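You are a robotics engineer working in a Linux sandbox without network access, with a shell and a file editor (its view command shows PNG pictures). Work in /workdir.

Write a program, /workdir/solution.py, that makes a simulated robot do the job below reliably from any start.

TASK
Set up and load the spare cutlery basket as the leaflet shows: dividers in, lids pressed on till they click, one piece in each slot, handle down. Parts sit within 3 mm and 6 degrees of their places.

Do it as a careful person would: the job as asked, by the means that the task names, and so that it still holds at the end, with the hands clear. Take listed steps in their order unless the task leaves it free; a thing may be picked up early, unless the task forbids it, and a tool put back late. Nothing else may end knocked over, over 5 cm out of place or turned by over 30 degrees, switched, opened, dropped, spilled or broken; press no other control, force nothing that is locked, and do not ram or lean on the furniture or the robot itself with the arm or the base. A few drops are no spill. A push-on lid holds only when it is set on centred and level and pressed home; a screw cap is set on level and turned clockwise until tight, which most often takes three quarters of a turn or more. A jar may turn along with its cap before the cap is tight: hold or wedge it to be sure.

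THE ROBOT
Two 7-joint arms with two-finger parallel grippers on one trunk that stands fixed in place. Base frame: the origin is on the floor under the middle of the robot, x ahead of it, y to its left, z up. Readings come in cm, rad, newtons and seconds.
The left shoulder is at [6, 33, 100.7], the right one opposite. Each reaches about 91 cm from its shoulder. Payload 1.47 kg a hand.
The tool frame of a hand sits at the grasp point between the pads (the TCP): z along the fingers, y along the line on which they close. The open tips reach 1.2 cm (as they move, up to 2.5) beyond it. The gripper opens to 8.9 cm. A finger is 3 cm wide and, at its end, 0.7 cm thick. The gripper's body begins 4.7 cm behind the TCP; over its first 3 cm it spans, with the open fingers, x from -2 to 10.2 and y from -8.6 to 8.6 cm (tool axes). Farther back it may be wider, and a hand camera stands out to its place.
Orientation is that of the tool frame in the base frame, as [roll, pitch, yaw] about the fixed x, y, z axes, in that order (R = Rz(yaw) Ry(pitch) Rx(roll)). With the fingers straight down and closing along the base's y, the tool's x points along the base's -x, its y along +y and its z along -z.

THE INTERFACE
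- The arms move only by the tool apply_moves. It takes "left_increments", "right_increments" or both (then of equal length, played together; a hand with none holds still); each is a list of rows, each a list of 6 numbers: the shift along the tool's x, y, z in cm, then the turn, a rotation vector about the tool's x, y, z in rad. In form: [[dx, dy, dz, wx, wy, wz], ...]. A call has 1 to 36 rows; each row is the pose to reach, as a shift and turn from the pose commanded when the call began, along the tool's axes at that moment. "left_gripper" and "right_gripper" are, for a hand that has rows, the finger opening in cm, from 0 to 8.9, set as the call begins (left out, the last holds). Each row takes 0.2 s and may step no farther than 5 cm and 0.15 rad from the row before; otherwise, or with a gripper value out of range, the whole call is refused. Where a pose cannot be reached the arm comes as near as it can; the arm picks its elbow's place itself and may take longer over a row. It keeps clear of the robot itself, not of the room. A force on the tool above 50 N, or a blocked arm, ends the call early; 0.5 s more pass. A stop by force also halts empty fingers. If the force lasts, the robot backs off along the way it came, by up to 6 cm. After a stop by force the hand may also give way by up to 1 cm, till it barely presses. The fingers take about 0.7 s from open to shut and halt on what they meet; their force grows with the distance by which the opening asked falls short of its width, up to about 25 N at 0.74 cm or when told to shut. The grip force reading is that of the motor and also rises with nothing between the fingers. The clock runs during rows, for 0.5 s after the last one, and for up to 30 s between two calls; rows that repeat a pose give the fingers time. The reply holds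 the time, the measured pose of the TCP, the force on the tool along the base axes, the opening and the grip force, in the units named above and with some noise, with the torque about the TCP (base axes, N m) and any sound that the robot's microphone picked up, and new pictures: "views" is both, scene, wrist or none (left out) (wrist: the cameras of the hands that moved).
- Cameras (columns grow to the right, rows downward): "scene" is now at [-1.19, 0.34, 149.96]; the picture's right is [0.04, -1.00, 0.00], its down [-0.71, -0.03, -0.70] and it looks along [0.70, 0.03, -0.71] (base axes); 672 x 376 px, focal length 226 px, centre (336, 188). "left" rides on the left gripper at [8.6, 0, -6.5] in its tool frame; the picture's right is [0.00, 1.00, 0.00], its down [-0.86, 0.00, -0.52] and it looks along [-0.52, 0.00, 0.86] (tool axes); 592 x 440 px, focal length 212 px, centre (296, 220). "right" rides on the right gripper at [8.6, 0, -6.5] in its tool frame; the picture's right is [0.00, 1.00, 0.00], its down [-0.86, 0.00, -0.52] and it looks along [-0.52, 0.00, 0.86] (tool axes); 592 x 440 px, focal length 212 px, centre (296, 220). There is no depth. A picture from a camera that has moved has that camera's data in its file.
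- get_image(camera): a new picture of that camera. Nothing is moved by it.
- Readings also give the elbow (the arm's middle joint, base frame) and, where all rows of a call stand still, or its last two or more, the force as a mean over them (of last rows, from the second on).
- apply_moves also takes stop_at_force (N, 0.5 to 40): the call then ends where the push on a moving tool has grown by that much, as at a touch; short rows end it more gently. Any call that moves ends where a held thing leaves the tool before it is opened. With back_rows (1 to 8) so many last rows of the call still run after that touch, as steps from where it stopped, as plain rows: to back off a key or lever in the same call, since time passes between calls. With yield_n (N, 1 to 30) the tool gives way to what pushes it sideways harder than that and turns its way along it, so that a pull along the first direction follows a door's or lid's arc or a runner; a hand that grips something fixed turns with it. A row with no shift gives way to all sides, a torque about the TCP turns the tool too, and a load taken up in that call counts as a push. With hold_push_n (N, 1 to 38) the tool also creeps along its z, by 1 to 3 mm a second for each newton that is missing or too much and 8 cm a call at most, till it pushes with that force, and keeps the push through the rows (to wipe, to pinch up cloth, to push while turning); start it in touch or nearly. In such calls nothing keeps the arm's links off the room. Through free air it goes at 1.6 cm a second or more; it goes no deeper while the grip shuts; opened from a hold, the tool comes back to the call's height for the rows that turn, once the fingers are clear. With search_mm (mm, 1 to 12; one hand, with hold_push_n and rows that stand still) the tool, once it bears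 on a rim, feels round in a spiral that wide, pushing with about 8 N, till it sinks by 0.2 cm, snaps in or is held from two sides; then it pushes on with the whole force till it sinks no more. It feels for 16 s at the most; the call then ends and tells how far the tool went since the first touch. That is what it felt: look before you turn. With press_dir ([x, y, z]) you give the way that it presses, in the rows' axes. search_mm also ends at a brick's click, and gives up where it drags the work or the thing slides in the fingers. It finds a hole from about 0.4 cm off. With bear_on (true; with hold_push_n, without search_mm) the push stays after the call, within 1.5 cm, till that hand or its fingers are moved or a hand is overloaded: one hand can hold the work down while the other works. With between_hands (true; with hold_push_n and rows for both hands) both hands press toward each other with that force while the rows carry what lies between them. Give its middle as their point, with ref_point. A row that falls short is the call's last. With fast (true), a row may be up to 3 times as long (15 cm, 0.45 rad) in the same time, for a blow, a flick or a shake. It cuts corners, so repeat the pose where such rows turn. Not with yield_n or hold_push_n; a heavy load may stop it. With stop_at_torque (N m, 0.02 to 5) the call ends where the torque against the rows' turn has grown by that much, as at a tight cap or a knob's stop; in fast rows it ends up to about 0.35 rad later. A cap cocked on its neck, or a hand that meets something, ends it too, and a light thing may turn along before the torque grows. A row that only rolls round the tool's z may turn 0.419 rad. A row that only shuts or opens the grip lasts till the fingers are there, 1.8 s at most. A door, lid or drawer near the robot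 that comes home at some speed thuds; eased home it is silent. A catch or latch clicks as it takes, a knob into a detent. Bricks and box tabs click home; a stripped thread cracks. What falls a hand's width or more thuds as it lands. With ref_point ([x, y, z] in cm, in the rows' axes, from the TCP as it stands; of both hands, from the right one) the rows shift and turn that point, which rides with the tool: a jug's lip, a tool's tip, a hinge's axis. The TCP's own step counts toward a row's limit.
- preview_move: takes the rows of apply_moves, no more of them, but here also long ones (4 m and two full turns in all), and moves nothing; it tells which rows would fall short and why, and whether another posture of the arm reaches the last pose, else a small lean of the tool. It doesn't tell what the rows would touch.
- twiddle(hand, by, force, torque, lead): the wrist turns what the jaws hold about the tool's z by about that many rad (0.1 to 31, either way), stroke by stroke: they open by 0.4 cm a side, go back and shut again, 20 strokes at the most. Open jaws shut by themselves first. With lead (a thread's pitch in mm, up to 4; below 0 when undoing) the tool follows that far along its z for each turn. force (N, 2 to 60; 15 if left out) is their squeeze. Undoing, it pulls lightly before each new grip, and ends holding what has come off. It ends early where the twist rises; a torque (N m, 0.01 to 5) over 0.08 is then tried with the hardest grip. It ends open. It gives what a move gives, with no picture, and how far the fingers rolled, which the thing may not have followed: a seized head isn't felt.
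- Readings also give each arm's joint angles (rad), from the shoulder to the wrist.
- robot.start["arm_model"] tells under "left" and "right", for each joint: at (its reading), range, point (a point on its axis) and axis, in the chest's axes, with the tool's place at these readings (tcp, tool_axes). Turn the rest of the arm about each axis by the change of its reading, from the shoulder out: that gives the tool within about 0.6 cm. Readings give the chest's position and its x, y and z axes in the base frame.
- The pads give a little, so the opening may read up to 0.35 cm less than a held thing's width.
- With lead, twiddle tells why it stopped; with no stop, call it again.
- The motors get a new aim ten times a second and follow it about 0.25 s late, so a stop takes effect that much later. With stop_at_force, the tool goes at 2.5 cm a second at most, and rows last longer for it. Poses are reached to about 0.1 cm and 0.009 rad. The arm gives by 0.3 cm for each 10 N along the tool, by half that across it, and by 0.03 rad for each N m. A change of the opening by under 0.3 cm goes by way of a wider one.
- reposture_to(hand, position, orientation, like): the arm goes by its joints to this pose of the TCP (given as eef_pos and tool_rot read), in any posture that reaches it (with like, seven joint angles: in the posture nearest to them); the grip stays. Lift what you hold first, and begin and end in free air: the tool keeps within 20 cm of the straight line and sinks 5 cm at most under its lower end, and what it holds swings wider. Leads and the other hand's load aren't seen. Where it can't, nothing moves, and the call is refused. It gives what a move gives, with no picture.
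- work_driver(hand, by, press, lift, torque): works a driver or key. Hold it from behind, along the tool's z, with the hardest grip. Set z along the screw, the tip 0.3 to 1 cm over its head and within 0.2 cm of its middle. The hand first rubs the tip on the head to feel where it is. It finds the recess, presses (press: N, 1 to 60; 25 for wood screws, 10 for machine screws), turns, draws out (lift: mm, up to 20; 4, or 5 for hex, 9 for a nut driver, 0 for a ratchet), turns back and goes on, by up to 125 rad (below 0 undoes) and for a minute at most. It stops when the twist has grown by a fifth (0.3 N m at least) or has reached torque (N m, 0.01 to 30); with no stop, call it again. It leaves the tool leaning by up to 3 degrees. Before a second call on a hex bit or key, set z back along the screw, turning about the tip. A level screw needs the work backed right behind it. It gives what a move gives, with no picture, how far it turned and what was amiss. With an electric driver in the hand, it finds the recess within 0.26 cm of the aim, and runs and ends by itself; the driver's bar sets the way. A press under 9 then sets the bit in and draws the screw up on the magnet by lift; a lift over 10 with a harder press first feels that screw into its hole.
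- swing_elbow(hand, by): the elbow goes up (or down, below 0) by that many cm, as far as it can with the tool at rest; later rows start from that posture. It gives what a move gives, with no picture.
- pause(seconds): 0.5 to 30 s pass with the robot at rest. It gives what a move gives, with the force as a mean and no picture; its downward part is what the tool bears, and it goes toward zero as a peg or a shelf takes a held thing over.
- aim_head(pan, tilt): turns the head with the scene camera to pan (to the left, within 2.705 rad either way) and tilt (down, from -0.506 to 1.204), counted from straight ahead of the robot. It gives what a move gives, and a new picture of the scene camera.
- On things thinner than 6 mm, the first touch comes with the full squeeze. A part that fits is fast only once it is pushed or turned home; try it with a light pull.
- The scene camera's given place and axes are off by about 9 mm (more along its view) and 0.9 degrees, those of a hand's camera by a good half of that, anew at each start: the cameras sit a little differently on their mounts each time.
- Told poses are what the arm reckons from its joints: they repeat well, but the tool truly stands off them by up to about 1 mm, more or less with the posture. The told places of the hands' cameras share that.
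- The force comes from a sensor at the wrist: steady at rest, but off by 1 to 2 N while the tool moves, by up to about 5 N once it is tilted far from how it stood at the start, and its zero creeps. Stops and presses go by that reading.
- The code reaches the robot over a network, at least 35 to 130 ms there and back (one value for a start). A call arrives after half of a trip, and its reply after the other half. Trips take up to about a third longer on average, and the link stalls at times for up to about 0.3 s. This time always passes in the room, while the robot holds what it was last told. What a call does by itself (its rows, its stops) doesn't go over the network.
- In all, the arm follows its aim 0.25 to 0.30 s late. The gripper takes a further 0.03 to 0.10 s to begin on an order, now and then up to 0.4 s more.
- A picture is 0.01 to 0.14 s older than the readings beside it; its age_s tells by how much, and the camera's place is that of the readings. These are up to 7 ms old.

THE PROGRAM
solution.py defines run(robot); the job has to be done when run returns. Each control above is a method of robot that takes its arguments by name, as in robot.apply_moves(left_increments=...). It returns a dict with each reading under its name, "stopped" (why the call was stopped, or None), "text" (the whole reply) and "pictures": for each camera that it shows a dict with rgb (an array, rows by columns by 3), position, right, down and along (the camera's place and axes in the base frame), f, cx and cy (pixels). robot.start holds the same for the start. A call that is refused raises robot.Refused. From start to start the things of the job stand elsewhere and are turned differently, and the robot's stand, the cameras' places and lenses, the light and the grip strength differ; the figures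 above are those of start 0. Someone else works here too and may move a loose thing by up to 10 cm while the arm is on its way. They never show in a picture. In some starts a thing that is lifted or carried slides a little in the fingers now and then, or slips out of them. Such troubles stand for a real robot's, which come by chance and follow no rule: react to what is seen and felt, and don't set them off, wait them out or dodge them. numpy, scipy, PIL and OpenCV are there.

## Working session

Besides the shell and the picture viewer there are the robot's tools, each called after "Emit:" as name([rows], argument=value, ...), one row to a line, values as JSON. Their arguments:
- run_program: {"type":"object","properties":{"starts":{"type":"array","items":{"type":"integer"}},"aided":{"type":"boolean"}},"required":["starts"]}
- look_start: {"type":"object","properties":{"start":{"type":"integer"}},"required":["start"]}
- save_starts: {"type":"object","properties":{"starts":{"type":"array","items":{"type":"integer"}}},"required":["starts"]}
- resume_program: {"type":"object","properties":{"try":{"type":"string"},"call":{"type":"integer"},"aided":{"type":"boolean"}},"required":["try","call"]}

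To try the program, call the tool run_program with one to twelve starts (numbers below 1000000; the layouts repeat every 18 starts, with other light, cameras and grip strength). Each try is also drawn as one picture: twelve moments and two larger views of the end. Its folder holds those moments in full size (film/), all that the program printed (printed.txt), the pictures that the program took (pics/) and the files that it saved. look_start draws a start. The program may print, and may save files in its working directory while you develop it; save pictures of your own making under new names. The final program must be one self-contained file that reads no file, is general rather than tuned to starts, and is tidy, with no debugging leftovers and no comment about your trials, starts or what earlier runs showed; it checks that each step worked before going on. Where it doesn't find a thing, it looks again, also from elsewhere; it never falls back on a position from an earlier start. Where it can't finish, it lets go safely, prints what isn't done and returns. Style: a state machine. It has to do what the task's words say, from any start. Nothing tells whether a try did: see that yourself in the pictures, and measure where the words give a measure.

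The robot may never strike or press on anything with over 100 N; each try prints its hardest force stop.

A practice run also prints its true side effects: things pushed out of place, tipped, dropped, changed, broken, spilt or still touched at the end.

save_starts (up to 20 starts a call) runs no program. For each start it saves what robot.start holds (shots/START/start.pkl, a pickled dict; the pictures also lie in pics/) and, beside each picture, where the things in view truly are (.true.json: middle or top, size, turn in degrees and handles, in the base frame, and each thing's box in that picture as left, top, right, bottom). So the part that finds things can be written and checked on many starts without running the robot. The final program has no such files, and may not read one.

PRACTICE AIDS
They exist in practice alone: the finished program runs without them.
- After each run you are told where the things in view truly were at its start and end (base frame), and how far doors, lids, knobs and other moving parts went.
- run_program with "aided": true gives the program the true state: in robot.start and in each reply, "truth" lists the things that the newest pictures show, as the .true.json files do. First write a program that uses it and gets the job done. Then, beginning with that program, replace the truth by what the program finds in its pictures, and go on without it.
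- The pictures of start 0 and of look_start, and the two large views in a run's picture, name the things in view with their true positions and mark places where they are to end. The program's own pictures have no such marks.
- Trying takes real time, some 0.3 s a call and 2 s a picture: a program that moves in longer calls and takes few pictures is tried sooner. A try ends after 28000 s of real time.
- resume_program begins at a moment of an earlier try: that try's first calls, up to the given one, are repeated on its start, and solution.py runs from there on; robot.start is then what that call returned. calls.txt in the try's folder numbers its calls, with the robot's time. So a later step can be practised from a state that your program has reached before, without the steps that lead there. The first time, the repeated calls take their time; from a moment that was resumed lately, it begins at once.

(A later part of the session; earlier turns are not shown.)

```bash
cd /workdir; cat src/c_vision.py
```

```text
# ---------------------------------------------------------------- seeing

# Weights of red, green and blue that bring a colour out against the brown mat and the wood.
TINTS = {"grey": (-0.5, 0, 1), "blue": (-0.5, 0, 0.5), "red": (0.45, -1, 0.55), "yellow": (-0.45, 1, -0.55),
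         "green": (-0.45, 1, -0.55), "orange": (0.5, 0, -0.5)}
# The middle and half width of a colour's hues (degrees), and its least saturation.
HUES = {"blue": (224, 26, 0.30), "red": (-3, 15, 0.28), "yellow": (52, 16, 0.55), "green": (122, 44, 0.20)}

# The least likeness at which a divider's holes count as seen.
PLAIN_MESH = 0.36

# A part's pose, and the share of its edges in view that the picture bears out.
Fit = namedtuple("Fit", "pose share")


class View:
    """A picture of a hand camera, with the camera's and the tool's pose."""

    def __init__(self, picture, tool, opening, correction):
        axes = np.array([picture["right"], picture["down"], picture["along"]], float).T
        self.told = pose_of(picture["position"], Rotation.from_matrix(axes).as_matrix())
        self.camera, self.tool = self.told @ correction, tool
        self.focal, self.centre = picture["f"], np.array([picture["cx"], picture["cy"]]) - 0.5
        rgb = np.asarray(picture["rgb"], np.float32)
        self.rgb = cv2.GaussianBlur(rgb, (0, 0), 0.7)
        self.sharp = cv2.cvtColor(self.rgb, cv2.COLOR_RGB2YCrCb)
        self.hand = boxes_at(tool, [one for one in hand_boxes(opening) if one.pose[0, 3] < 2], 0.15)

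    def project(self, points, camera=None):
        local = placed(inverse(self.camera if camera is None else camera), points)
        return local[..., :2] / np.maximum(local[..., 2:], 0.01) * self.focal + self.centre

    def on_level(self, pixels, z):
        """Where the rays through some pixels meet the level z."""
        rays = np.c_[(pixels - self.centre) / self.focal, np.ones(len(pixels))] @ self.camera[:3, :3].T
        return self.camera[:3, 3] + rays * (z - self.camera[2, 3]) / np.minimum(rays[:, 2:], -1e-3)

    def shows(self, points, boxes=(), camera=None):
        """Which points are in the picture, with neither the hand nor these boxes before them."""
        camera = self.camera if camera is None else camera
        pixels = self.project(points, camera)
        inside = (pixels > 3).all(1) & (pixels < np.array(self.rgb.shape[1::-1]) - 4).all(1)
        return inside & ~hidden(camera[:3, 3], points, self.hand + list(boxes))

    def tint(self, name):
        return self.rgb @ np.array(TINTS[name], np.float32)

    def tint_at(self, name, points):
        return sample(self.tint(name), self.project(points)[None])[0]

    def coloured(self, name):
        """The pixels that have a handle's colour."""
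        middle, width, least = HUES[name]
        red, green, blue = cv2.split(self.rgb)
        hue = np.degrees(np.arctan2(3 ** 0.5 * (green - blue), 2 * red - green - blue))
        saturation = np.ptp(self.rgb, axis=2) / (self.rgb.max(2) + 10)
        amount = self.tint(name) * ((np.abs((hue - middle + 180) % 360 - 180) < width) & (saturation > least))
        return amount > np.maximum(0.35 * cv2.dilate(amount, np.ones((9, 9))), 11)


def sample(image, pixels):
    pixels = pixels.astype(np.float32)
    return cv2.remap(image, pixels[..., 0], pixels[..., 1], cv2.INTER_CUBIC, borderMode=cv2.BORDER_REPLICATE)


def drops_across(image, pixels, normals, reach):
    """Offsets along each normal, in quarter pixels, and by how much the image falls there."""
    offsets = np.arange(-reach - 0.5, reach + 0.51, 0.25)
    line = pixels[:, None] + offsets[:, None] * normals[:, None]
    sideways = (normals[:, ::-1] * (0.7, -0.7))[:, None]
    profile = (sample(image, line - sideways) + sample(image, line) + sample(image, line + sideways)) / 3
    return offsets[2:-2], profile[:, :-4] - profile[:, 4:]


def lock_on(image, pixels, normals, reach):
    """Offsets along the normals for the shift, turn and scale that best lay the edges on the image."""
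    offsets, drops = drops_across(image, pixels, normals, 2 * reach)
    drops = np.clip(cv2.GaussianBlur(drops, (0, 0), sigmaX=3, sigmaY=0.01), -4, 12)
    arms = pixels - pixels.mean(0)
    arms /= np.sqrt((arms ** 2).sum(1).mean())
    effects = np.c_[normals, (arms[:, ::-1] * (1, -1) * normals).sum(1), (arms * normals).sum(1)]
    best, size = np.zeros(4), reach
    for count in (2 * int(reach / 1.5) + 1, 7):
        wide, narrow = np.linspace(-size, size, count), np.linspace(-size, size, 7) * (0.4 if size > 2 else 1)
        tries = best + np.stack(np.meshgrid(wide, wide, narrow, narrow), -1).reshape(-1, 4)
        columns = np.clip(np.rint((tries @ effects.T - offsets[0]) * 4).astype(int), 0, len(offsets) - 1)
        scores = drops[np.arange(len(pixels)), columns].mean(1) - 0.02 * np.linalg.norm(tries, axis=1)
        best, size = tries[scores.argmax()], 1.5
    return effects @ best


def match_edges(view, camera, pose, kind, screens, reach):
    """Look for a part's edges in a picture: widely by its colour, or closely by sharp contrast.

    Gives the points found (part's frame), their pixels and normals, and how many were looked for.
    """
    edges = kind.edges(placed(inverse(pose), camera[:3, 3]))

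    def seen(points):
        return view.project(placed(pose, points), camera)

    pixels = seen(edges.points)
    normals = unit(seen(edges.points + 0.01 * edges.along) - pixels)[:, ::-1] * (1, -1)
    normals *= np.sign(((seen(edges.points + 0.01 * edges.out) - pixels) * normals).sum(1))[:, None]
    beside = placed(pose, edges.points + 0.08 * edges.out + (0, 0, 0.03))
    own = boxes_at(pose, kind.boxes) if kind.tint == "grey" else []
    usable = view.shows(beside, list(screens) + own, camera)
    wall = ((seen(edges.points - edges.wall[:, None] * (0, 0, 1)) - pixels) * normals).sum(1)
    if reach < 2:
        usable &= (wall < 0.4) | (wall > 2.5)
    points, pixels, normals = edges.points[usable], pixels[usable], normals[usable]
    if len(points) < 12:
        return points[:0], pixels[:0], normals[:0], len(edges.points)
    if reach < 2:
        offsets, drops = drops_across(view.sharp, pixels, normals, reach)
        strength, least = np.linalg.norm(drops, axis=2), 4.0
    else:
        tint = view.tint(kind.tint)
        pixels = pixels + normals * lock_on(tint, pixels, normals, reach)[:, None]
        offsets, strength = drops_across(tint, pixels, normals, 2.0)
        least = 2.5
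    peak = strength[:, 1:-1].argmax(1) + 1
    before, top, after = (strength[np.arange(len(peak)), peak + step] for step in (-1, 0, 1))
    found = (top >= before) & (top >= after) & (top > least)
    offset = offsets[peak] + 0.125 * (before - after) / np.minimum(before - 2 * top + after, -1e-6)
    return points[found], (pixels + normals * offset[:, None])[found], normals[found], len(points)


def fit_edges(views, arrange, kind, spread, screens, reach, start=0.0):
    """Find the numbers for which a part's edges lie on those in the pictures.

    arrange(view, numbers) gives the camera's and the part's pose; spread is how far each number may
    lie from zero.  Gives the numbers and, for each view, the share of the edge points that agree.
    """
    scaled = start / spread
    for radius in (reach, 3.0, 1.6, 1.3):
        matches = [match_edges(view, *arrange(view, scaled * spread), kind, screens, radius) for view in views]
        weight = 0.13 * np.sqrt(sum(len(match[0]) for match in matches) / len(views) + 1)

        def misses(values):
            gaps = []
            for view, (points, pixels, normals, _) in zip(views, matches):
                camera, pose = arrange(view, values * spread)
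                gaps.append(((view.project(placed(pose, points), camera) - pixels) * normals).sum(1))
            return gaps

        def softened(values):
            gaps = np.concatenate(misses(values))
            return np.r_[gaps / (1 + (gaps / 0.4) ** 2) ** 0.25, weight * values]

        scaled = least_squares(softened, scaled, max_nfev=25).x
    shares = [(np.abs(gaps) < 0.9).sum() / match[3] for gaps, match in zip(misses(scaled), matches)]
    return scaled * spread, shares


def in_radians(spread):
    return np.r_[spread[:3], np.radians(spread[3:])]


def refine(views, pose, kind, spread, screens=(), reach=8.0, pivot=np.eye(4)):
    """Fit a part's pose to some pictures; spread is in cm and degrees, along the pivot's axes in the part."""
    def arrange(view, numbers):
        return view.camera, pose @ pivot @ nudge(numbers) @ inverse(pivot)

    numbers, shares = fit_edges(views, arrange, kind, in_radians(spread), screens, reach)
    return Fit(arrange(views[0], numbers)[1], np.mean(shares))


def surest(fits):
    return max(fits, key=lambda fit: fit.share, default=Fit(None, 0.0))


def match_piece(views, pose, piece, pivot, spans, screens=(), head=True):
    """Try all slides and turns of a piece; gives the pose that best fits the colours.

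    spans are the most that it may have gone along its length and out of its face, and tilted and veered
    round the pivot.
    """
    ticks = [size * np.arange(-round(span / size), round(span / size) + 1)
             for span, size in zip(spans, (0.15, 0.2, 1, 0.8))]
    steps = np.stack(np.meshgrid(*ticks), -1).reshape(-1, 4)
    moves = np.c_[steps[:, :2], np.radians(steps[:, 2:])] @ np.eye(6)[[0, 2, 4, 5]]
    poses = pose @ pivot @ nudges(moves) @ inverse(pivot)
    scores = -np.linalg.norm(steps * (1.0, 2.0, 0.15, 0.3), axis=1)
    for view in views:
        eye = placed(inverse(pose), view.camera[:3, 3])
        marks = [(piece.tint, piece.edges(eye)), (piece.tint, piece.rivets(eye)), ("grey", piece.head.rim)]
        for tint, edges in marks if head else marks[:2]:
            usable = view.shows(placed(pose, edges.points), screens)
            if usable.any():
                image, points, out = view.tint(tint), edges.points[usable], 0.17 * edges.out[usable]
                inner, outer = (sample(image, view.project(placed_by_each(poses, side)))
                                for side in (points - out, points + out))
                scores += np.clip((inner - outer) / max(np.percentile(inner - outer, 99), 10), -0.3, 1).sum(1)
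    return poses[scores.argmax()]


def lying_pose(view, pose, piece):
    """A piece's pose from close above; its size tells whether it lies on its rails, the mat or the table."""
    pose, middle = levelled(pose, pose[2, 3]), shift(piece.handle / 2)
    eye = placed(inverse(pose), view.camera[:3, 3])
    pose = match_piece([view], pose, piece, middle @ turn("x", -np.degrees(eye[1] / eye[2])), (1.4, 2.4, 0, 0))
    return refine([view], pose, piece, (0.1, 0.3, 0.05, 0.01, 0.01, 1), reach=4.0, pivot=middle).pose


def twist_of(view, pose, piece):
    """By how many degrees a piece is turned about its length, from the slant of its handle's end."""
    xs, ys = np.arange(-0.45, 0.6, 0.02), np.linspace(-0.45, 0.45, 11)
    face = np.stack(np.meshgrid(xs, ys, [piece.half_thickness], indexing="ij"), -1)[:, :, 0]
    colour = sample(view.tint(piece.tint), view.project(placed(pose, face)))
    off, on = colour[:5].mean(0), colour[-8:].mean(0)
    lengths = 0.02 * np.clip(1.6 * (colour - off) / np.maximum(on - off, 1) - 0.3, 0, 1).sum(0)
    eye = placed(inverse(pose), view.camera[:3, 3])
    return np.degrees(np.polyfit(ys, lengths, 1)[0] * eye[2] / eye[0])


def likely_twist(readings):
    """The twist to go by: a small one is hard to tell, so little of it is believed."""
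    mean = np.mean(readings or [0.0])
    return np.clip(mean ** 3 / (mean ** 2 + 20), -12, 12)


def shows_back(view, pose, piece):
    """Whether a hanging spoon shows its back: that mirrors the brown table near the neck, the hollow near the tip."""
    def brownness(way):
        xs = piece.head_at + way * (piece.length - piece.head_at) * np.linspace(0.3, 0.75, 8)
        points = list(product(xs, piece.head.width * np.linspace(-0.22, 0.22, 9), [0]))
        red, _, blue = np.maximum(sample(view.rgb, view.project(placed(pose, points))[None])[0].T, 0)
        return np.percentile(np.log((red + 8) / (blue + 8)), 85)

    return piece.bulge > 0 and brownness(-1) > brownness(1) + 0.08


def calibrate(views, basket):
    """How a camera truly sits on its mount, and the basket's pose, from several views of the rim.

    In each posture the hand may also stand a little off its readings.  The camera's place along its
    view is the least sure, so the fit begins from several, and takes the views up in either order.
    """
    def arrange(view, numbers):
        astray = shift(*numbers[12:].reshape(-1, 3)[views.index(view)])
        return astray @ view.told @ nudge(numbers), basket @ nudge(numbers[6:])

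    spread = np.r_[in_radians((0.7, 0.7, 1.2, 1, 1, 1)), in_radians((0.7, 0.7, 0.02, 0.01, 0.01, 1)),
                   np.full(3 * len(views), 0.07)]
    results = []
    for along, order in product((0.0, -1.5, -3.0, 1.5), (views, views[:2] + views[:1:-1])):
        numbers, shares = along * np.eye(len(spread))[2], [0.0]
        for count in range(1, len(views) + 1):
            reach = 18.0 if count == 1 else 10.0
            numbers, shares = fit_edges(order[:count], arrange, BASKET, spread, (), reach, numbers)
        results.append((nudge(numbers), Fit(basket @ nudge(numbers[6:]), min(shares))))
    return max(results, key=lambda result: result[1].share)


def scan(view, kind, centre, size, headings):
    """Where a grey part's pattern lies in a stretch of the table, as (likeness, pose), best first."""
    cell = 0.15 if kind is DIVIDER else 0.25
    xs, ys = (middle + np.arange(-half, half, cell) for middle, half in zip(centre, size))
    points = np.stack([*np.meshgrid(xs, ys, indexing="ij"), np.full((len(xs), len(ys)), MAT_Z + kind.top)], -1)
    coarse = points[::3, ::3]
    open_to_view = view.shows(coarse.reshape(-1, 3)).reshape(coarse.shape[:2]).astype(np.float32)
    mask = cv2.resize(open_to_view, points.shape[1::-1], interpolation=cv2.INTER_NEAREST)
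    image = sample(view.tint("grey"), view.project(points)) * mask
    across, along = np.meshgrid(*[np.arange(-15, 15.01, cell)] * 2)
    best, best_heading = np.full(image.shape, -1.0), np.zeros(image.shape)

    def summed(picture, kernel):
        return cv2.filter2D(picture, -1, kernel, borderType=cv2.BORDER_CONSTANT)

    for degrees in headings:
        cos, sin = np.cos(np.radians(degrees)), np.sin(np.radians(degrees))
        signs = kind.pattern(cos * along + sin * across, cos * across - sin * along)
        border = int(min(np.argwhere(signs).min(), len(signs) - 1 - np.argwhere(signs).max()))
        signs = signs[border:len(signs) - border, border:len(signs) - border]
        means, spreads, cover = [], 0.0, 1.0
        for kernel in ((signs > 0), (signs < 0)):
            kernel = (kernel / kernel.sum()).astype(np.float32)
            seen = np.maximum(summed(mask, kernel), 1e-3)
            means.append(summed(image, kernel) / seen)
            spreads = spreads + np.maximum(summed(image ** 2, kernel) / seen - means[-1] ** 2, 0)
            cover = np.minimum(cover, seen)
        contrast = means[0] - means[1]
        likeness = np.where(cover > 0.6, contrast / np.sqrt(contrast ** 2 + 2 * spreads + 100), -1)
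        best_heading[likeness > best] = degrees
        best = np.maximum(best, likeness)
    peaks = np.argwhere((best > 0.4) & (best == cv2.dilate(best, np.ones((int(3 / cell) + 1,) * 2))))
    found = [(best[i, j], shift(xs[i], ys[j], MAT_Z) @ turn("z", best_heading[i, j])) for i, j in peaks]
    return sorted(found, key=lambda one: -one[0])


def guess_baskets(view, centre):
    """Rough poses that the basket may have, each with y toward the end that looks more orange."""
    handle = [(x, y, 6.9) for x in (-1.5, 0, 1.5) for y in np.arange(13.4, 15.3, 0.3)]
    return [max((pose, pose @ turn("z", 180)),
                key=lambda one: np.percentile(view.tint_at("orange", placed(one, handle)), 80))
            for likeness, pose in scan(view, BASKET, centre, (30, 45), range(-88, 92, 4))[:3] if likeness > 0.5]


def fullest_stretch(values, span):
    """Which of some values lie in the stretch of this span that holds the most of them."""
    ranked = np.sort(values)
    first = ranked[np.argmax(np.searchsorted(ranked, ranked + span) - np.arange(len(ranked)))]
    return (first <= values) & (values < first + span)


def strips(points, length):
    """The straight strips of this length that a patch of points (x, y) is made of: three at most, the fullest first."""
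    def strip(way):
        along, across = (points @ turn("z", way)[:2, :2]).T
        inside = fullest_stretch(across, 1.7)
        inside[inside] = fullest_stretch(along[inside], length)
        return inside

    found = []
    while len(points) > 60 and len(found) < 3:
        inside = max(map(strip, range(0, 180, 3)), key=np.sum)
        found.append(points[inside])
        points = points[~inside]
    return found


def handle_on(points, piece):
    """A list with the pose of the piece whose handle these points (x, y) make up; empty if they are not so shaped."""
    along, across = np.linalg.eigh(np.cov(points.T, bias=True))[1].T[::-1]
    (start, end), (left, right) = (np.percentile(points @ axis, (0.5, 99.5)) for axis in (along, across))
    middle = shift(*along * (start + end) / 2 + across * (left + right) / 2, MAT_Z + piece.on_rails)
    pose = middle @ turn("z", np.degrees(np.arctan2(along[1], along[0]))) @ shift(-piece.handle / 2)
    return [pose] if 0.8 < (end - start) / piece.handle < 1.2 and 0.7 < right - left < 2.6 else []


def find_handles(view, piece):
    """Rough poses of the pieces of one kind that lie on the table, by the colour of their handles, which may touch."""
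    count, labels = cv2.connectedComponents(view.coloured(piece.tint).astype(np.uint8))
    poses = []
    for label in 1 + np.flatnonzero(np.bincount(labels.ravel(), minlength=count)[1:] > 60):
        points = view.on_level(np.argwhere(labels == label)[:, ::-1].astype(float), MAT_Z + piece.on_rails)[:, :2]
        whole = handle_on(points, piece)
        if not whole and 15 < cv2.contourArea(cv2.convexHull(points.astype(np.float32))) < 200:
            poses += [pose for strip in strips(points, piece.handle + 0.4) for pose in handle_on(strip, piece)]
        poses += whole
    return poses


def head_likeness(view, piece, pose, screens):
    """How much greyer the place of the head is than the table just beside it."""
    def greyness(across):
        lengths = np.linspace(piece.handle + 0.4, piece.head_at, 16)
        points = placed(pose, [(x, side * across, 0) for x in lengths for side in (1, -1)])
        red, _, blue = sample(view.rgb, view.project(points)[None])[0].T
        return np.where(view.shows(points, screens), (blue - red) / (blue + red + 20), np.nan)

    gain = greyness(0.12) - greyness(piece.head.width / 2 + 0.5)
    return np.nanmedian(gain) if np.isfinite(gain).sum() > 8 else 0.04


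def has_colour(view, kind, pose):
    """Whether the top face of a part at this pose has the part's colour."""
    if kind in PIECES:
        face = placed(pose, [(x, 0, kind.half_thickness) for x in (1, 3.5, 5, 6, 8.5)])
        return np.median(view.tint_at(kind.tint, face)) > 8
    face = placed(pose, [(x, 0, kind.top) for x in (-4.5, -2.2, -1.2, 1.2, 2.2, 4.5)])
    red, _, blue = np.median(sample(view.rgb, view.project(face)[None])[0], axis=0)
    return 0.85 * red - 6 < blue < 1.45 * red + 10


def stands_out(view, piece, pose):
    """Whether the top of a piece's handle is more colourful than the grey lid on either side of it."""
    def colourfulness(ys):
        face = placed(pose, [(piece.handle - x, y, piece.half_thickness) for x in (0, 0.3, 0.6) for y in ys])
        rgb = sample(view.rgb, view.project(face)[None])[0]
        return np.percentile(np.ptp(rgb, axis=1) / (rgb.max(1) + 8) + view.tint_at(piece.tint, face) / 50, 60)

    return colourfulness((-0.3, 0, 0.3)) - colourfulness((-1.3, 1.3)) > 0.4


def find_parts(view, kind, centre, size, screens, expected=None):
    """The poses of the loose parts of one kind in a stretch of the table, the surest first.

    Only a close look, at a part that is expected there, tells its height and how it tilts.
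    """
    hints, free = ([], 0.1) if expected is None else ([expected], 1.0)
    fits = []
    if kind in PIECES:
        for pose in find_handles(view, kind) + hints:
            fit = refine([view], pose, kind, (1, 1, 0.6 * free, 2 * free, 3 * free, 5), screens, 5.0,
                         shift(kind.handle / 2))
            both = (fit.pose, fit.pose @ shift(kind.handle) @ turn("z", 180))
            fits.append(Fit(max(both, key=lambda one: head_likeness(view, kind, one, screens)), fit.share))
    else:
        step, spread = (6, (1, 1, 0.5, 3, 3, 6)) if kind is LID else (3, (1, 1, 0.05, 0.1, 0.3, 3))
        guesses = scan(view, kind, centre, size, range(0, 180, step))[:12]
        for pose in [pose for likeness, pose in guesses if likeness > 0.75] + hints:
            if clearance(placed(pose, [(0, 0, 1)]), screens) > 2.5:
                fits.append(refine([view], pose, kind, spread, screens, 4.0))
    poses, least = [], 0.3 if kind in PIECES else 0.85 if kind is DIVIDER and expected is None else 0.6
    for pose, share in sorted(fits, key=lambda fit: -fit.share):
        middle = placed(pose, [kind.boxes[0].pose[:3, 3]])
        taken = [one for other in poses for one in boxes_at(other, kind.boxes)]
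        inside = (np.abs(middle[0, :2] - centre) < size).all()
        if share > least and inside and has_colour(view, kind, pose) and clearance(middle, screens + taken) > 0.5:
            poses.append(pose)
    return poses


def stray_grey(view, known, table):
    """A picture a third the size: 1 for grey that no known box explains, -1 for bare table, 0 if unsure."""
    rows, columns = np.mgrid[1:view.rgb.shape[0]:3, 1:view.rgb.shape[1]:3]
    points = view.on_level(np.c_[columns.ravel(), rows.ravel()], MAT_Z - 1)
    bare = within(*placed(inverse(table.pose), points).T[:2], *table.half[:2])
    bare[bare] = ~hidden(view.camera[:3, 3], points[bare], view.hand + boxes_at(np.eye(4), known, 0.25))
    red, _, blue = cv2.split(view.rgb[rows, columns])
    bare = bare.reshape(rows.shape) & (red < 235)
    bare[[0, -1]] = bare[:, [0, -1]] = False
    blueness = np.log((blue + 8) / (red + 8))
    usual = np.percentile(blueness[bare], 35) if bare.any() else 0.0
    return (np.clip((blueness - usual - 0.27) / 0.1, -1, 1) * bare).astype(np.float32)


def stray_spots(views, known, table):
    """The places on the table with the most grey that no known box explains, the likeliest first."""
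    xs, ys = (np.arange(-half, half, 0.5) for half in table.half[:2])
    points = placed(table.pose, np.stack([*np.meshgrid(xs, ys, indexing="ij"), np.ones((len(xs), len(ys)))], -1))
    grey = np.max([sample(stray_grey(view, known, table), (view.project(points) - 1) / 3) for view in views], 0)
    amount = cv2.GaussianBlur(cv2.erode(np.maximum(grey, 0), np.ones((2, 2))), (0, 0), 6)
    peaks = np.argwhere((amount > 0.02) & (amount == cv2.dilate(amount, np.ones((21, 21)))))
    return [points[i, j] for i, j in sorted(peaks, key=lambda peak: -amount[tuple(peak)])]


def anneal(score, guesses, spread, first_tries):
    """The pose near some guesses that scores best, by random tries in ever narrower circles."""
    random, poses = np.random.default_rng(0), np.array(guesses)
    for size in np.geomspace(1, 0.04, 14):
        steps = random.normal(size=(first_tries if size == 1 else 1500, 6)) * in_radians(spread) * size
        poses = np.concatenate([poses, poses[random.integers(len(poses), size=len(steps))] @ nudges(steps)])
        poses = poses[np.argsort(-score(poses))[:int(150 * size)]]
    return poses[0]


def mesh_likeness(view, poses):
    """For each pose of a divider, how plainly its holes and its outline show: 0 if not at all, 1 at most."""
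    def colours(points):
        return sample(view.sharp, view.project(placed_by_each(faces, points)))

    def differing(spot, others):
        usual = np.mean(others, axis=0)
        contrast = np.linalg.norm(spot - usual, axis=2)
        roughness = 1.5 * np.linalg.norm(others - usual, axis=3).mean(0)
        return np.maximum((contrast - roughness) / (contrast + roughness + 15), 0).mean(1)

    faces, normals, holes, rim = poses.copy(), poses[:, :3, 1], DIVIDER.holes, DIVIDER.rim
    facing = (unit(view.camera[:3, 3] - placed_by_each(poses, holes).mean(1)) * normals).sum(1)
    faces[:, :3, 3] += 0.2 * np.sign(facing)[:, None] * normals
    bars = [colours(holes + (x, 0, z)) for x, z in ((-0.38, 0), (0.38, 0), (0, -0.44), (0, 0.44))]
    border = [colours(rim.points - depth * rim.out) for depth in (0.12, 0.4)]
    likeness = 0.6 * differing(colours(holes), bars) + 0.4 * differing(colours(rim.points + 0.25 * rim.out), border)
    return likeness * np.clip(4 * np.abs(facing) - 1, 0, 1)


def match_mesh(views, pose, pivot, spread):
    """Fit a divider, either way up, to pictures of its face; spread is along the axes of the pivot."""
    def likeness(poses):
        return np.array([mesh_likeness(view, poses) for view in views])

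    def score(pivots):
        moved = np.linalg.norm(placed_by_each(pivots @ offset, corners) - placed(pose, corners), axis=2)
        return likeness(pivots @ offset).mean(0) - 0.02 * moved.mean(1)

    offset, corners = inverse(pivot) @ pose, DIVIDER.holes[[0, 5, -6, -1]]
    best = anneal(score, [pivot], spread, 10000) @ offset
    both = np.array([best, best @ DIVIDER.upside_down])
    return Fit(both[np.argmax(likeness(both).mean(0) + (0.02, 0))], likeness(both).max())


def find_fallen(views, kind, spot, known, table):
    """The pose of a divider or lid that lies or leans anyhow near a spot, or None."""
    def covering(poses):
        """How much stray grey the part's plate covers."""
        points, scores = placed_by_each(poses, face), 0.0
        for view, image in zip(views, images):
            facing = np.abs((unit(view.camera[:3, 3] - poses[:, :3, 3]) * poses[:, :3, across]).sum(1))
            scores = scores + (facing + 0.1) * sample(image, (view.project(points) - 1) / 3).mean(1)
        return scores

    plate, most = kind.boxes[0], 90 if kind is DIVIDER else 45
    across, images = plate.half.argmin(), [stray_grey(view, known, table) for view in views]
    ticks = [[0.0] if axis == across else np.linspace(-0.93, 0.93, 9) * half for axis, half in enumerate(plate.half)]
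    face = np.stack(np.meshgrid(*ticks), -1).reshape(-1, 3)
    tilts = [turn("z", way) @ turn("x", roll) for way in range(0, 180, 15) for roll in range(-most, most, 15)]
    guesses = [shift(*spot[:2], MAT_Z + 0.5 + np.abs(tilt[2, :3]) @ plate.half) @ tilt for tilt in tilts]
    middle = anneal(covering, guesses, (2, 1.5, 1.5, 12, 8, 12), 6000)
    pose = middle @ inverse(plate.pose)
    if kind is DIVIDER:
        pose, share = match_mesh(views, pose, middle, (0.4, 0.3, 0.4, 4, 3, 4))
    else:
        pose, share = refine(views, pose, kind, (0.5, 0.5, 0.5, 5, 5, 5), known, 6.0, plate.pose)
    return pose if share > (PLAIN_MESH if kind is DIVIDER else 0.6) else None
```

```bash
cd /workdir; cat src/d_arm.py; cat src/e_bench.py
```

```text
# ---------------------------------------------------------------- moving

class Trouble(Exception):
    """A step did not go as planned."""


class NoWay(Trouble):
    """No move was found that serves, or the robot would not make it."""


class Displaced(Trouble):
    """The basket is not where it was."""


class Part:
    """One part: its kind, and its pose on the table or, while it is held, in the tool frame."""

    def __init__(self, kind, pose):
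        self.kind, self.pose = kind, pose

    @property
    def fallen(self):
        return self.pose[2, 2] < np.cos(np.radians(14))

    def boxes(self, frame=np.eye(4), margin=0.0):
        return boxes_at(frame @ self.pose, self.kind.boxes, margin)


class Linkage:
    """An arm's joints: where they put the tool, and which angles suit a pose best."""

    # The easy range of each joint, the strain per radian beyond it, and the strain per radian within.
    EASY = np.array([(-1.4, -0.9, -1.0, 1.15, -1.5, -0.9, -2.5), (1.4, 1.3, 1.0, 2.7, 1.5, 1.8, 2.5)])
    BEYOND = np.array((1.0, 1.0, 1.0, 3.3, 1.0, 2.0, 3.0))
    WITHIN = np.array((0.05, 0.05, 0.45, 0.0, 0.3, 0.05, 0.1))
    SEEDS = np.array([(0, 0.3, 0, 1.7, swivel, bend, roll) for swivel, bend in ((0, 1), (1.3, 0.6), (-1.3, 0.6))
                      for roll in (-2, 0, 2)], float)

    def __init__(self, model, chest):
        self.rest, self.limits = np.array(model["at"]), np.array(model["range"]).T + ((0.12,), (-0.12,))
        self.limits[0, 3] = 0.7
        self.points = placed(chest, model["point"])
        self.axes = unit(np.array(model["axis"])) @ chest[:3, :3].T
        self.tool = chest @ pose_of(model["tcp"], np.transpose(model["tool_axes"]))
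        self.wall_y = -np.inf

    def forward(self, angles):
        """For each row of angles: the tool's pose, and each joint's point and axis."""
        frames, points, axes = np.tile(np.eye(4), (len(angles), 1, 1)), [], []
        for point, axis, change in zip(self.points, self.axes, (angles - self.rest).T):
            points.append(frames[:, :3, :3] @ point + frames[:, :3, 3])
            axes.append(frames[:, :3, :3] @ axis)
            joint = np.tile(np.eye(4), (len(angles), 1, 1))
            joint[:, :3, :3] = Rotation.from_rotvec(change[:, None] * axis).as_matrix()
            joint[:, :3, 3] = point - joint[:, :3, :3] @ point
            frames = frames @ joint
        return frames @ self.tool, np.stack(points, 1), np.stack(axes, 1)

    def wall_room(self, points, axes):
        """How far the elbow, the forearm's bulge and the wrist keep from the wall on the right."""
        return np.min([points[:, 3, 1] - 7, (points - 7.5 * axes)[:, 5, 1] - 6.5, points[:, 6, 1] - 5], 0) - self.wall_y

    def solve(self, goals, angles, ease=(3.0,) * 22):
        """From these angles on, reach each goal, easing the joints on the way; gives angles and strains.

        Strain also comes of being near the wall, or near a posture in which the joints line up.
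        """
        for weight in (*ease, *[0.003] * 8):
            tools, points, axes = self.forward(angles)
            twist = Rotation.from_matrix(goals[:, :3, :3] @ tools[:, :3, :3].transpose(0, 2, 1)).as_rotvec()
            miss = np.c_[goals[:, :3, 3] - tools[:, :3, 3], 20 * twist]
            effect = np.concatenate([np.cross(axes, tools[:, None, :3, 3] - points), 20 * axes], 2)
            beyond = angles - np.clip(angles, *self.EASY)
            slope = self.BEYOND ** 2 * beyond + self.WITHIN ** 2 * angles
            stiffness = weight * (self.BEYOND ** 2 * (beyond != 0) + self.WITHIN ** 2) + 1
            step = np.linalg.solve(effect @ effect.transpose(0, 2, 1) + stiffness[:, None] * np.eye(7),
                                   effect @ miss[..., None] - weight * slope[..., None])[..., 0]
            angles = np.clip(angles + step / np.maximum(np.abs(step).max(1, keepdims=True) / 0.4, 1), *self.limits)
        strains = (((self.BEYOND * beyond) ** 2 + (self.WITHIN * angles) ** 2).sum(1)
                   + 1.5 * np.maximum(1 - np.linalg.svd(effect, compute_uv=False)[:, -1] / 3, 0) ** 2
                   + 6 * np.maximum(1 - self.wall_room(points, axes) / 4, 0) ** 2)
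        return angles, np.where(np.linalg.norm(miss, axis=1) < 0.15, strains, np.inf)

    def postures(self, goals):
        """For each goal, the angles and strains of the postures that the seeds lead to."""
        angles, strains = self.solve(np.repeat(goals, len(self.SEEDS), 0), np.tile(self.SEEDS, (len(goals), 1)))
        return angles.reshape(len(goals), -1, 7), strains.reshape(len(goals), -1)

    def strains(self, goals):
        """How hard each goal is to reach: about 0 if easy, over 2 if awkward, infinite if out of reach."""
        return self.postures(goals)[1].min(1)

    def swings(self, first, last, count):
        """That many swings from one posture to another, each ending on the straight line between them.

        Gives each one's last pose and angles, and the tool's way; nothing if the tool would stray far.
        """
        angles = np.linspace(first, last, count + 1)
        poses = self.forward(angles)[0]
        poses[:, :3, 3] = np.linspace(poses[0, :3, 3], poses[-1, :3, 3], count + 1)
        angles, strains = self.solve(poses, angles, ease=(0.003,) * 6)
        ways = [self.forward(np.linspace(*pair, 24 // count + 1)) for pair in zip(angles, angles[1:])]
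        for tools, *joints in ways:
            places, room = tools[:, :3, 3], self.wall_room(*joints)
            astray = np.linalg.norm(places - np.linspace(places[0], places[-1], len(places)), axis=1).max()
            sinks = places[:, 2].min() < places[[0, -1], 2].min() - 4
            if astray > 16 or sinks or room.min() < min(room[0], 1.0) or np.isinf(strains[1:]).any():
                return [], []
        return list(zip(poses[1:], angles[1:])), np.concatenate([way[0] for way in ways])


class Link:
    """The robot's controls, and the newest readings."""

    def __init__(self, robot):
        self.robot, self.readings = robot, dict(robot.start)

    def call(self, control, **arguments):
        try:
            reply = getattr(self.robot, control)(**arguments)
        except self.robot.Refused as refusal:
            raise NoWay(f"{control} was refused: {refusal}") from None
        self.readings.update(reply)
        return reply


class Arm:
    """One arm, with its camera and what it holds."""

    # How far to rise before a swing, to sink after it, and to draw back toward the robot for it.
    DETOURS = ((0, 0, 0), (0, 5, 0), (5, 0, 0), (5, 5, 0), (10, 0, 0), (10, 5, 0), (5, 10, 0), (10, 10, 0), (10, 5, 6),
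               (10, 10, 6), (16, 5, 0), (16, 10, 0), (16, 10, 10), (22, 10, 0), (22, 18, 0), (22, 18, 10),
               (22, 22, 16), (3, 5, 6), (5, 10, 10))

    def __init__(self, link, side):
        readings = link.readings
        self.link, self.side, self.sign = link, side, 1 if side == "left" else -1
        self.linkage = Linkage(readings["arm_model"][side],
                               pose_of(readings["chest position"], np.transpose(readings["chest axes"])))
        self.correction, self.load, self.grip, self.heard = np.eye(4), None, None, ""
        self.scatter, self.twists = np.zeros(3), []

    def reading(self, name):
        return np.array(self.link.readings[f"{self.side}_{name}"], float)

    @property
    def pose(self):
        return pose_of(self.reading("eef_pos"), Rotation.from_euler("xyz", self.reading("tool_rot")).as_matrix())

    @property
    def opening(self):
        return float(self.reading("gripper_width"))

    @property
    def aim(self):
        """The pose last commanded, from which rows count: the tool stands a little off it."""
        return shift(*-self.scatter) @ self.pose

    def boxes(self):
        """The hand and what it holds, in the tool frame."""
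        return hand_boxes(self.opening) + (self.load.boxes() if self.load else [])

    def holding_at(self, pose):
        """The tool's pose that brings the load to this pose."""
        return pose @ inverse(self.load.pose)

    def setting_down(self, spot):
        """The tool's pose that brings the load to a spot, or as near above it as the mat lets the hand come."""
        tool = self.holding_at(spot)
        return raised(tool, max(MAT_Z - placed(tool, skin(hand_boxes(self.opening), 99))[:, 2].min(), 0))

    def pads(self):
        """The place between the pads, in the load's frame: there it slides and tilts most easily."""
        return shift(*placed(inverse(self.load.pose), (0, 0, 1.5)))

    def roll_load(self, degrees):
        """Take the load as turned about its length, and so as no longer held fit to be put in."""
        self.load.pose = self.load.pose @ turn("x", degrees)
        self.grip = self.grip._replace(tool=inverse(self.load.pose), last=False)

    def sight_load(self, views, spread, screens=(), reach=10.0, shape=None):
        """Measure how the load, or that shape of it, sits in the fingers."""
        kind = self.load.kind
        fit = refine(views, self.pose @ self.load.pose, shape or kind, spread, screens, reach, self.pads())
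        if fit.share < 0.35:
            raise Trouble(f"the {kind.name} does not sit in the fingers as it should")
        self.load.pose = inverse(self.pose) @ fit.pose

    def match_load(self, views, spans, screens=(), head=True):
        """Find how far a piece has slid and tilted in the fingers."""
        pose = match_piece(views, self.pose @ self.load.pose, self.load.kind, self.pads(), spans, screens, head)
        self.load.pose = inverse(self.pose) @ pose

    def match_divider(self, view, spread):
        """Find how a divider sits in the fingers, if the picture shows its face; spread is along the tool's axes."""
        fit = match_mesh([view], self.pose @ self.load.pose, self.pose @ shift(z=1.5), spread)
        if fit.share > PLAIN_MESH:
            before, self.load.pose = self.load.pose, inverse(self.pose) @ fit.pose
            if apart(before, self.load.pose)[1] > 90:
                self.roll_load(0)
                raise NoWay("the divider is the other way up")

    def sight_hanging(self, view):
        """Measure how a piece hangs from its head."""
        self.match_load([view], (1.2, 0, 14, 3.2), head=False)
        self.sight_load([view], (0.03, 0.1, 0.05, 0.01, 1, 2), reach=6.0)
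        before = likely_twist(self.twists)
        self.twists.append(before + twist_of(view, self.pose @ self.load.pose, self.load.kind))
        self.load.pose = self.load.pose @ turn("x", likely_twist(self.twists) - before)

    def feel_load(self, lower, view):
        """The load's origin hangs that much lower than it seemed, on the same line of sight."""
        pose = self.pose @ self.load.pose
        sight = (pose - self.pose @ inverse(view.tool) @ view.camera)[:3, 3]
        self.load.pose = inverse(self.pose) @ shift(*sight * -lower / sight[2]) @ pose

    def look(self):
        picture = self.link.call("get_image", camera=self.side)["pictures"][self.side]
        return View(picture, self.pose, self.opening, self.correction)

    def order(self, control, goal, **arguments):
        """Give an order that moves the arm to a goal; tells whether a touch ended it."""
        moving = apart(self.pose, goal)[0] > 0.3
        reply = self.link.call(control, **arguments)
        miss = self.pose[:3, 3] - goal[:3, 3]
        self.scatter = 0.65 * miss * (np.linalg.norm(miss) < 0.2)
        self.heard += reply["text"]
        lost = "left the tool" in reply["text"]
        if self.load and (self.opening < 0.15 or lost and f"({self.side} hand)" in reply["text"]):
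            self.load = None
            raise Trouble("the part slipped out of the fingers")
        if "out of reach" in reply["text"]:
            raise NoWay(f"the {self.side} arm fell short")
        if moving and (lost or reply["stopped"] and "stop_at_force" not in arguments):
            raise Trouble(f"the {self.side} arm was stopped: {reply['stopped']}")
        return bool(reply["stopped"])

    def move(self, *legs, grip=None, limit=None, push=None):
        """Go straight to each (pose, cm per row), bearing down by push N; tells whether a touch of limit N ended it."""
        waypoints = [self.aim]
        for goal, pace in legs:
            start, step = waypoints[-1], step_between(waypoints[-1], goal)
            count = int(np.ceil(max(np.linalg.norm(step[:3]) / pace, np.linalg.norm(step[3:]) / 0.1) - 1e-3))
            waypoints += [start @ nudge(step * (index + 1) / count) for index in range(count)]
        waypoints = waypoints[1:] + waypoints[-1:]
        options = {"stop_at_force": limit, "hold_push_n": push, f"{self.side}_gripper": grip}
        options = {name: value for name, value in options.items() if value is not None}
        for first in range(0, len(waypoints), 36):
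            rows = waypoints[first:first + 36]
            options[f"{self.side}_increments"] = [step_between(self.aim, pose).tolist() for pose in rows]
            if self.order("apply_moves", rows[-1], **options):
                return True
        return False

    def open(self, opening):
        self.load = None
        if abs(self.opening - opening) > 0.3:
            self.move(grip=opening)

    def close(self, load, grip):
        self.move(grip=0.0)
        if self.opening < 0.2 or abs(self.opening - grip.width) > 0.33 + 0.04 * grip.width:
            raise Trouble(f"the fingers did not get hold of the {load.kind.name}")
        self.load, self.grip, self.twists = load, grip, []

    def back_off(self):
        """Let go of anything but the load, and rise till the hand and the load are well above the lids."""
        self.move(grip=0.0 if self.load else min(self.opening + 1.2, 8.8))
        lowest = placed(self.pose, skin(self.boxes()))[:, 2].min()
        rise = MAT_Z + BASKET.top + (4 if self.load else 9) - lowest
        if rise > 0:
            self.move((raised(self.pose, rise), 2))

    def travel(self, goal, obstacles):
        """Swing by the joints to a pose, in shorter swings if the robot will not make a long one."""
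        route = self.route(goal, obstacles, (1, 3))
        try:
            self.follow(*route)
        except NoWay:
            self.follow(*self.route(goal, obstacles, (3,)))

    def follow(self, before, swings, after):
        if before:
            self.move(*[(pose, 3.5) for pose in before])
        for pose, angles in swings:
            self.order("reposture_to", pose, hand=self.side, position=pose[:3, 3].tolist(), like=angles.tolist(),
                       orientation=Rotation.from_matrix(pose[:3, :3]).as_euler("xyz").tolist())
        if after:
            self.move(*[(pose, 3.0) for pose in after])

    def route(self, goal, obstacles, counts):
        """A free way to a pose: straight moves as far as need be, one of counts swings, and straight moves."""
        def room(tools):
            return clearance(np.vstack([placed(tool, points) for tool in tools]), obstacles)
< truncated lines 295-298 >
...ile(self.reading("joint angles"), (len(starts), 1)), skin(self.boxes(), 1.5)
        firsts, first_strains = self.linkage.solve(starts, now, ease=(0.003,) * 6)
        [postures], [strains] = self.linkage.postures(np.array([goal]))
        costs = strains + 0.12 * np.abs(postures - now[0]).max(1)
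        for posture in postures[np.unique(costs.round(2), return_index=True)[1][:3]]:
            lasts, last_strains = self.linkage.solve(ends, np.tile(posture, (len(ends), 1)), ease=(3.0,) * 4)
            for wanted, count, (index, (rise, fall, back)) in product((3.0, 1.5), counts, enumerate(self.DETOURS)):
                if np.isinf(last_strains[index]) or (rise and np.isinf(first_strains[index])):
                    continue
                needed = min(wanted, room([starts[index], ends[index]]) - 0.2)
                swings, way = self.linkage.swings(firsts[index], lasts[index], count) if needed > 1.0 else ([], [])
                if swings and room(way) >= needed:
                    return ([raised(starts[0], rise - back / 2), starts[index]] if rise else [],
                            swings[:-1] + [(ends[index], lasts[index])],
                            [raised(goal, fall - back / 4), goal] if fall else [])
        raise NoWay(f"the {self.side} arm found no free way")


# ---------------------------------------------------------------- what is known of the table

TABLE = box((25, 130), (-90, 90), (MAT_Z - 10, MAT_Z))
# In the frame of the basket as first found: where loose parts may lie, the room that the leaflet may
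# take up, and the wall to the right of the table.
WORKTOP = box((-23.5, 10.5), (-58, 58), (-1, 1))
LEAFLET = box((10.5, 45), (-35, 35), (0, 27))
WALL = box((-90, 45), (-80, -64.5), (-70, 90))


def middle_of(part):
    return placed(part.pose, part.kind.boxes[0].pose[:3, 3])


def settled(pose):
    """A part's measured pose, taken as level unless it clearly tilts."""
    return pose if pose[2, 2] < np.cos(np.radians(3.5)) else levelled(pose, pose[2, 3])


def is_new(part, others):
    return clearance([middle_of(part)], [one for other in others for one in other.boxes()]) > 0.6


class Bench:
    """The basket, the parts that are in it and those that are loose, as last seen."""

    def __init__(self):
        self.basket = self.home = self.front = None
        self.loose, self.holders, self.stands, self.fitted = [], [], [], []

    @property
    def worktop(self):
        return boxes_at(self.home, [WORKTOP])[0]

    def loaded_basket(self):
        return boxes_at(self.basket, BASKET.body) + [one for part in self.fitted for one in part.boxes(self.basket)]

    def obstacles(self, but=None):
        """Everything on the table but one loose part."""
        if self.basket is None:
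            return [box((25, 130), (-90, 90), (MAT_Z, MAT_Z + 12))]
        loose = [one for part in self.loose if part is not but for one in part.boxes()]
        return self.holders + boxes_at(self.home, [LEAFLET, WALL]) + self.loaded_basket() + loose

    def note_loose(self, parts):
        """Take these for the loose parts; the first ones seen also tell where the stands and rails are."""
        self.loose = sorted(parts, key=lambda part: -part.pose[1, 3])
        if self.front is None:
            self.holders = [one for part in parts for one in boxes_at(settled(part.pose), part.kind.holder)]
            dividers = [part.pose[:3, 3] for part in parts if part.kind is DIVIDER]
            self.front = shift(*np.median(dividers or [placed(self.basket, (-16, 0, 0))], axis=0)[:2], MAT_Z)

    def standing(self, frame):
        """The boxes of the cutlery that stands in the basket."""
        return [one for part in self.fitted if part.kind in PIECES for one in part.boxes(frame)]

    def fit_basket(self, view, guess, spread, screens=()):
        assembly = Assembly([(part.kind, part.pose) for part in self.fitted if part.kind not in PIECES])
        screens = list(screens) + self.standing(guess)
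        return surest(refine([view], guess, assembly, spread, screens, reach, shift(z=BASKET.top)) for reach in (4, 10))

    def find_basket(self, view, centre):
        """Look for the basket all round a place; tells whether it is there."""
        guesses = guess_baskets(view, centre) + ([] if self.basket is None else [self.basket])
        pose, share = surest(self.fit_basket(view, guess, (1, 1, 0.7, 1, 1, 3)) for guess in guesses)
        if share > 0.55:
            self.basket = levelled(pose @ shift(z=BASKET.top), MAT_Z)
            self.home = self.basket if self.home is None else self.home
        return share > 0.55

    def sight_basket(self, view, screens=()):
        """The basket's pose as this picture shows it."""
        fit = self.fit_basket(view, self.basket, (0.5, 0.5, 0.15, 0.3, 0.3, 2), screens)
        if fit.share < 0.5:
            raise Displaced("the basket is not where it was")
        self.basket = levelled(fit.pose @ shift(z=BASKET.top), MAT_Z)
        return levelled(fit.pose @ shift(z=BASKET.top), fit.pose[2, 3])

    def sight_lid(self, view, place):
        """The basket's pose, that of a lid near this place in the basket's frame, and the share seen of it."""
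        basket = self.sight_basket(view, boxes_at(self.basket @ place, LID.boxes, 0.2))
        fit = refine([view], basket @ place, LID, (0.4, 0.4, 0.4, 3, 3, 3))
        return basket, inverse(basket) @ fit.pose, fit.share

    def sight_loose(self, view, part, expected):
        """A loose part's pose from close by; of poses that are the same for it, the one nearest to expected."""
        kind, centre = part.kind, middle_of(part)
        if kind is DIVIDER and part.fallen:
            fit = match_mesh([view], expected, expected @ kind.boxes[0].pose, (0.5, 0.1, 0.5, 1.5, 3, 1.5))
            near = [fit.pose if fit.share > PLAIN_MESH else expected]
        else:
            near = [pose for pose in find_parts(view, kind, centre[:2], (9, 9), self.loaded_basket(), expected)
                    if np.linalg.norm(middle_of(Part(kind, pose)) - centre) < 2]
        if not near:
            raise Trouble(f"the {kind.name} is not where it was")
        pose = lying_pose(view, near[0], kind) @ face_up(expected) if kind in PIECES else settled(near[0])
        return min((pose @ turn("z", flip) for flip in kind.flips), key=lambda one: apart(one, expected)[1])


# ---------------------------------------------------------------- planning

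# Which arm takes which loose part, by which end and which of its grips; and whether it only lays the part
# down to be taken anew.
Plan = namedtuple("Plan", "cost arm part flip grip relay", defaults=(None, None, 0, 0, False))
# The grip with which the other hand takes a part over, and the pose in which it is offered.
Passing = namedtuple("Passing", "cost grip offer", defaults=(None, None))


def camera_at(place, way, lean):
    """The tool's pose that puts its camera at a place, toward the heading way and leaning that way."""
    return shift(*place) @ turn("z", way) @ tool_over(0, 0, lean, depth=0) @ shift(-8.6, 0, 6.5)


def crowding(points, obstacles, wanted):
    """A cost for points that come nearer to something than wanted; infinite where they touch."""
    room = clearance(points, obstacles)
    return 3 * max(1 - room / wanted, 0) if room > 0 else np.inf


def reach_costs(arm, tools, distance):
    """The arm's greatest strain on the way to each tool pose from that far back."""
    goals = np.array([backed(tool, distance * part) for tool in tools for part in (0, 0.5, 1)])
    return arm.linkage.strains(goals).reshape(-1, 3).max(1) if len(goals) else np.zeros(0)


def grip_costs(arm, pose, grips):
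    """How well the arm can hold a part at this pose with each grip."""
    return reach_costs(arm, [pose @ grip.tool for grip in grips], 10) + [grip.dislike for grip in grips]


def approach_cost(kind, pose, grip, obstacles):
    """How close the open hand comes to other things on its way to a grip; infinite if there is no room."""
    tool = pose @ grip.tool
    if np.isinf(grip.dislike) or tool[2, 2] > -0.6:
        return np.inf
    if placed(tool, hand_skin(grip.width))[:, 2].min() < floor_under(kind, pose) - 0.05:
        return np.inf
    way = [placed(backed(tool, distance), hand_skin(grip.opening)) for distance in (-grip.sink, 3)]
    return crowding(np.vstack(way), obstacles, 0.6)


def cheapest(options, costs, aim):
    if not np.isfinite(costs).any():
        raise NoWay(f"there is no way to {aim}")
    return options[int(np.argmin(costs))]


def ways_to_take(bench, arms, part, tried):
    """Plans that only pick a part up, each with its grip; one like a tool pose already tried costs more."""
    def hindrance(grip):
        repeats = sum(np.less(apart(pose @ grip.tool, tool), (1.2, 8)).all() for tool in tried)
        return approach_cost(kind, pose, grip, obstacles) + 1.5 * repeats

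    kind, obstacles, ways = part.kind, bench.obstacles(but=part), []
    for flip in kind.flips:
        pose = settled(part.pose) @ turn("z", flip)
        grips = kind.grips(pose)
        costs = [hindrance(grip) if grip.dislike < MAKESHIFT else np.inf for grip in grips]
        if min(costs) >= 1.5:
            costs = [hindrance(grip) for grip in grips]
        free = np.flatnonzero(np.isfinite(costs))
        for arm in arms:
            strains = grip_costs(arm, pose, [grips[index] for index in free])
            ways += [(Plan(costs[index] + strain, arm, part, flip, index), grips[index])
                     for index, strain in zip(free, strains)]
    return sorted(ways, key=lambda way: way[0].cost)


def plan_passing(bench, giver, held, taker, step, most=np.inf):
    """The cheapest way to hand over a part held with some grip and put it in, unless that costs more than most."""
    grips, giving = step.kind.last_grips(), boxes_at(held.tool, hand_boxes(held.opening))
    costs = (np.minimum(grip_costs(taker, bench.basket @ step.place, grips), 20)
             + [crowding(placed(grip.tool, hand_skin(grip.opening)), giving, 1.5) for grip in grips])
    cost, grip = costs.min(), grips[costs.argmin()]
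    if cost + 0.5 >= most:
        return Passing(np.inf)
    offers = [bench.front @ offer for offer in step.kind.offers(taker.sign, held)]
    points, obstacles = skin(giving + boxes_at(grip.tool, hand_boxes(grip.opening)), 1.5), [TABLE] + bench.obstacles()
    wrists = placed(held.tool, (0, 0, -20)) - placed(grip.tool, (0, 0, -20))
    crossing = [max(12 - giver.sign * offer[1, :3] @ wrists, 0) for offer in offers]
    costs = (reach_costs(giver, [offer @ held.tool for offer in offers], 5)
             + reach_costs(taker, [offer @ grip.tool for offer in offers], 8)
             + [crowding(placed(offer, points), obstacles, 2.5) for offer in offers] + crossing)
    return Passing(cost + costs.min(), grip, offers[costs.argmin()])


def plan_step(bench, arms, step, tried):
    """The cheapest plan for a step.  Parts are preferred in their order, and a fallen one before the rest."""
    kind, place, best = step.kind, bench.basket @ step.place, Plan(np.inf)
    relaying = min(grip_costs(arm, place, kind.last_grips()).min() for arm in arms) + (3 if kind is LID else 5)
    for index, part in enumerate(part for part in bench.loose if part.kind is kind):
        rank = index + 3 * (not part.fallen)
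        for plan, grip in ways_to_take(bench, arms, part, tried) if best.cost > rank + 4 else []:
            cost, taker = plan.cost + rank, arms[plan.arm is arms[0]]
            if cost >= best.cost:
                break
            if grip.last:
                placing = grip_costs(plan.arm, place, [grip])[0]
            else:
                placing = plan_passing(bench, plan.arm, grip, taker, step, min(best.cost - cost, relaying)).cost
            plan = plan._replace(cost=cost + min(placing, relaying), relay=relaying < placing)
            best = min(best, plan, key=lambda one: one.cost)
    return best


def plan_spot(bench, arm, taker):
    """Where an arm can put its load for the taker to pick it up: in a stand, or on a free spot of the table."""
    kind, obstacles = arm.load.kind, bench.obstacles()
    if kind is DIVIDER and arm.opening < 1:
        spots = [stand @ turn("z", flip) for stand in bench.stands for flip in kind.flips]
        obstacles = [one for one in obstacles if not any(one is holder for holder in bench.holders)]
    else:
        spots = [bench.front @ shift(x, y) @ lying
                 for x in (0, -2.5, 4) for y in range(-48, 49, 6) for lying in kind.lying]
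    spots = [spot for spot in spots if arm.holding_at(spot)[2, 2] < 0]
    tools = [arm.setting_down(spot) for spot in spots]
    points = np.vstack([hand_skin(arm.grip.opening), skin(arm.load.boxes(), 0.35)])
    costs = reach_costs(arm, tools, 6) + [(tool @ arm.load.pose - spot)[2, 3] ** 2 for tool, spot in zip(tools, spots)]
    for index in np.flatnonzero(np.isfinite(costs)):
        costs[index] += crowding(placed(tools[index], points), obstacles, 1.0)
        costs[index] += 0.02 * np.linalg.norm(spots[index][:2, 3] - bench.front[:2, 3])
    best, least = None, np.inf
    for index in np.argsort(costs):
        if costs[index] + 1 < least:
            ways = ways_to_take(bench, [taker], Part(kind, spots[index]), [])
            cost = costs[index] + min([plan.cost for plan, _ in ways] + [10])
            best, least = (spots[index], cost) if cost < least else (best, least)
    if best is None:
        raise NoWay(f"there is no way to lay the {kind.name} down")
    return best


def plan_drag(bench, arms, part):
    """How to pull a part to where there is room to grip it: the arm, the tool's pose on it, and the shift."""
    kind, middle, obstacles = part.kind, middle_of(part), bench.obstacles(but=part)
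    points = skin(part.boxes(shift(z=0.3)), 0.5)

    def pull_cost(pull):
        x, y, _ = placed(inverse(bench.worktop.pose) @ pull, middle)
        room = clearance(np.vstack([points + share * pull[:3, 3] for share in (0.5, 1)]), obstacles)
        if room < 0 or not within(x, y, *bench.worktop.half[:2] - 4):
            return np.inf
        pose = pull @ part.pose
        gripping = min(approach_cost(kind, pose, grip, obstacles) + grip.dislike for grip in kind.grips(pose))
        return min(gripping, 10) - min(room, 2) + 0.2 * np.linalg.norm(pull[:3, 3])

    pulls = [shift(*placed(turn("z", way), (length, 0, 0))) for length in (2.5, 5) for way in range(0, 360, 30)]
    pull = cheapest(pulls, [pull_cost(pull) for pull in pulls], f"take a {kind.name}")
    options = [(arm, shift(*middle) @ turn("z", way) @ tool_over(0, kind.boxes[0].half.min() + corner_drop(lean), lean))
               for arm in arms for way in (0, 45, -45, 90, -90) for lean in (0, 15)]
    costs = [reach_costs(arm, [tool, pull @ tool], 8).max()
             + crowding(np.vstack([placed(one, hand_skin(0.0)) for one in (tool, pull @ tool)]), obstacles, 1.0)
             for arm, tool in options]
    return *cheapest(options, costs, f"reach a {kind.name}"), pull
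```

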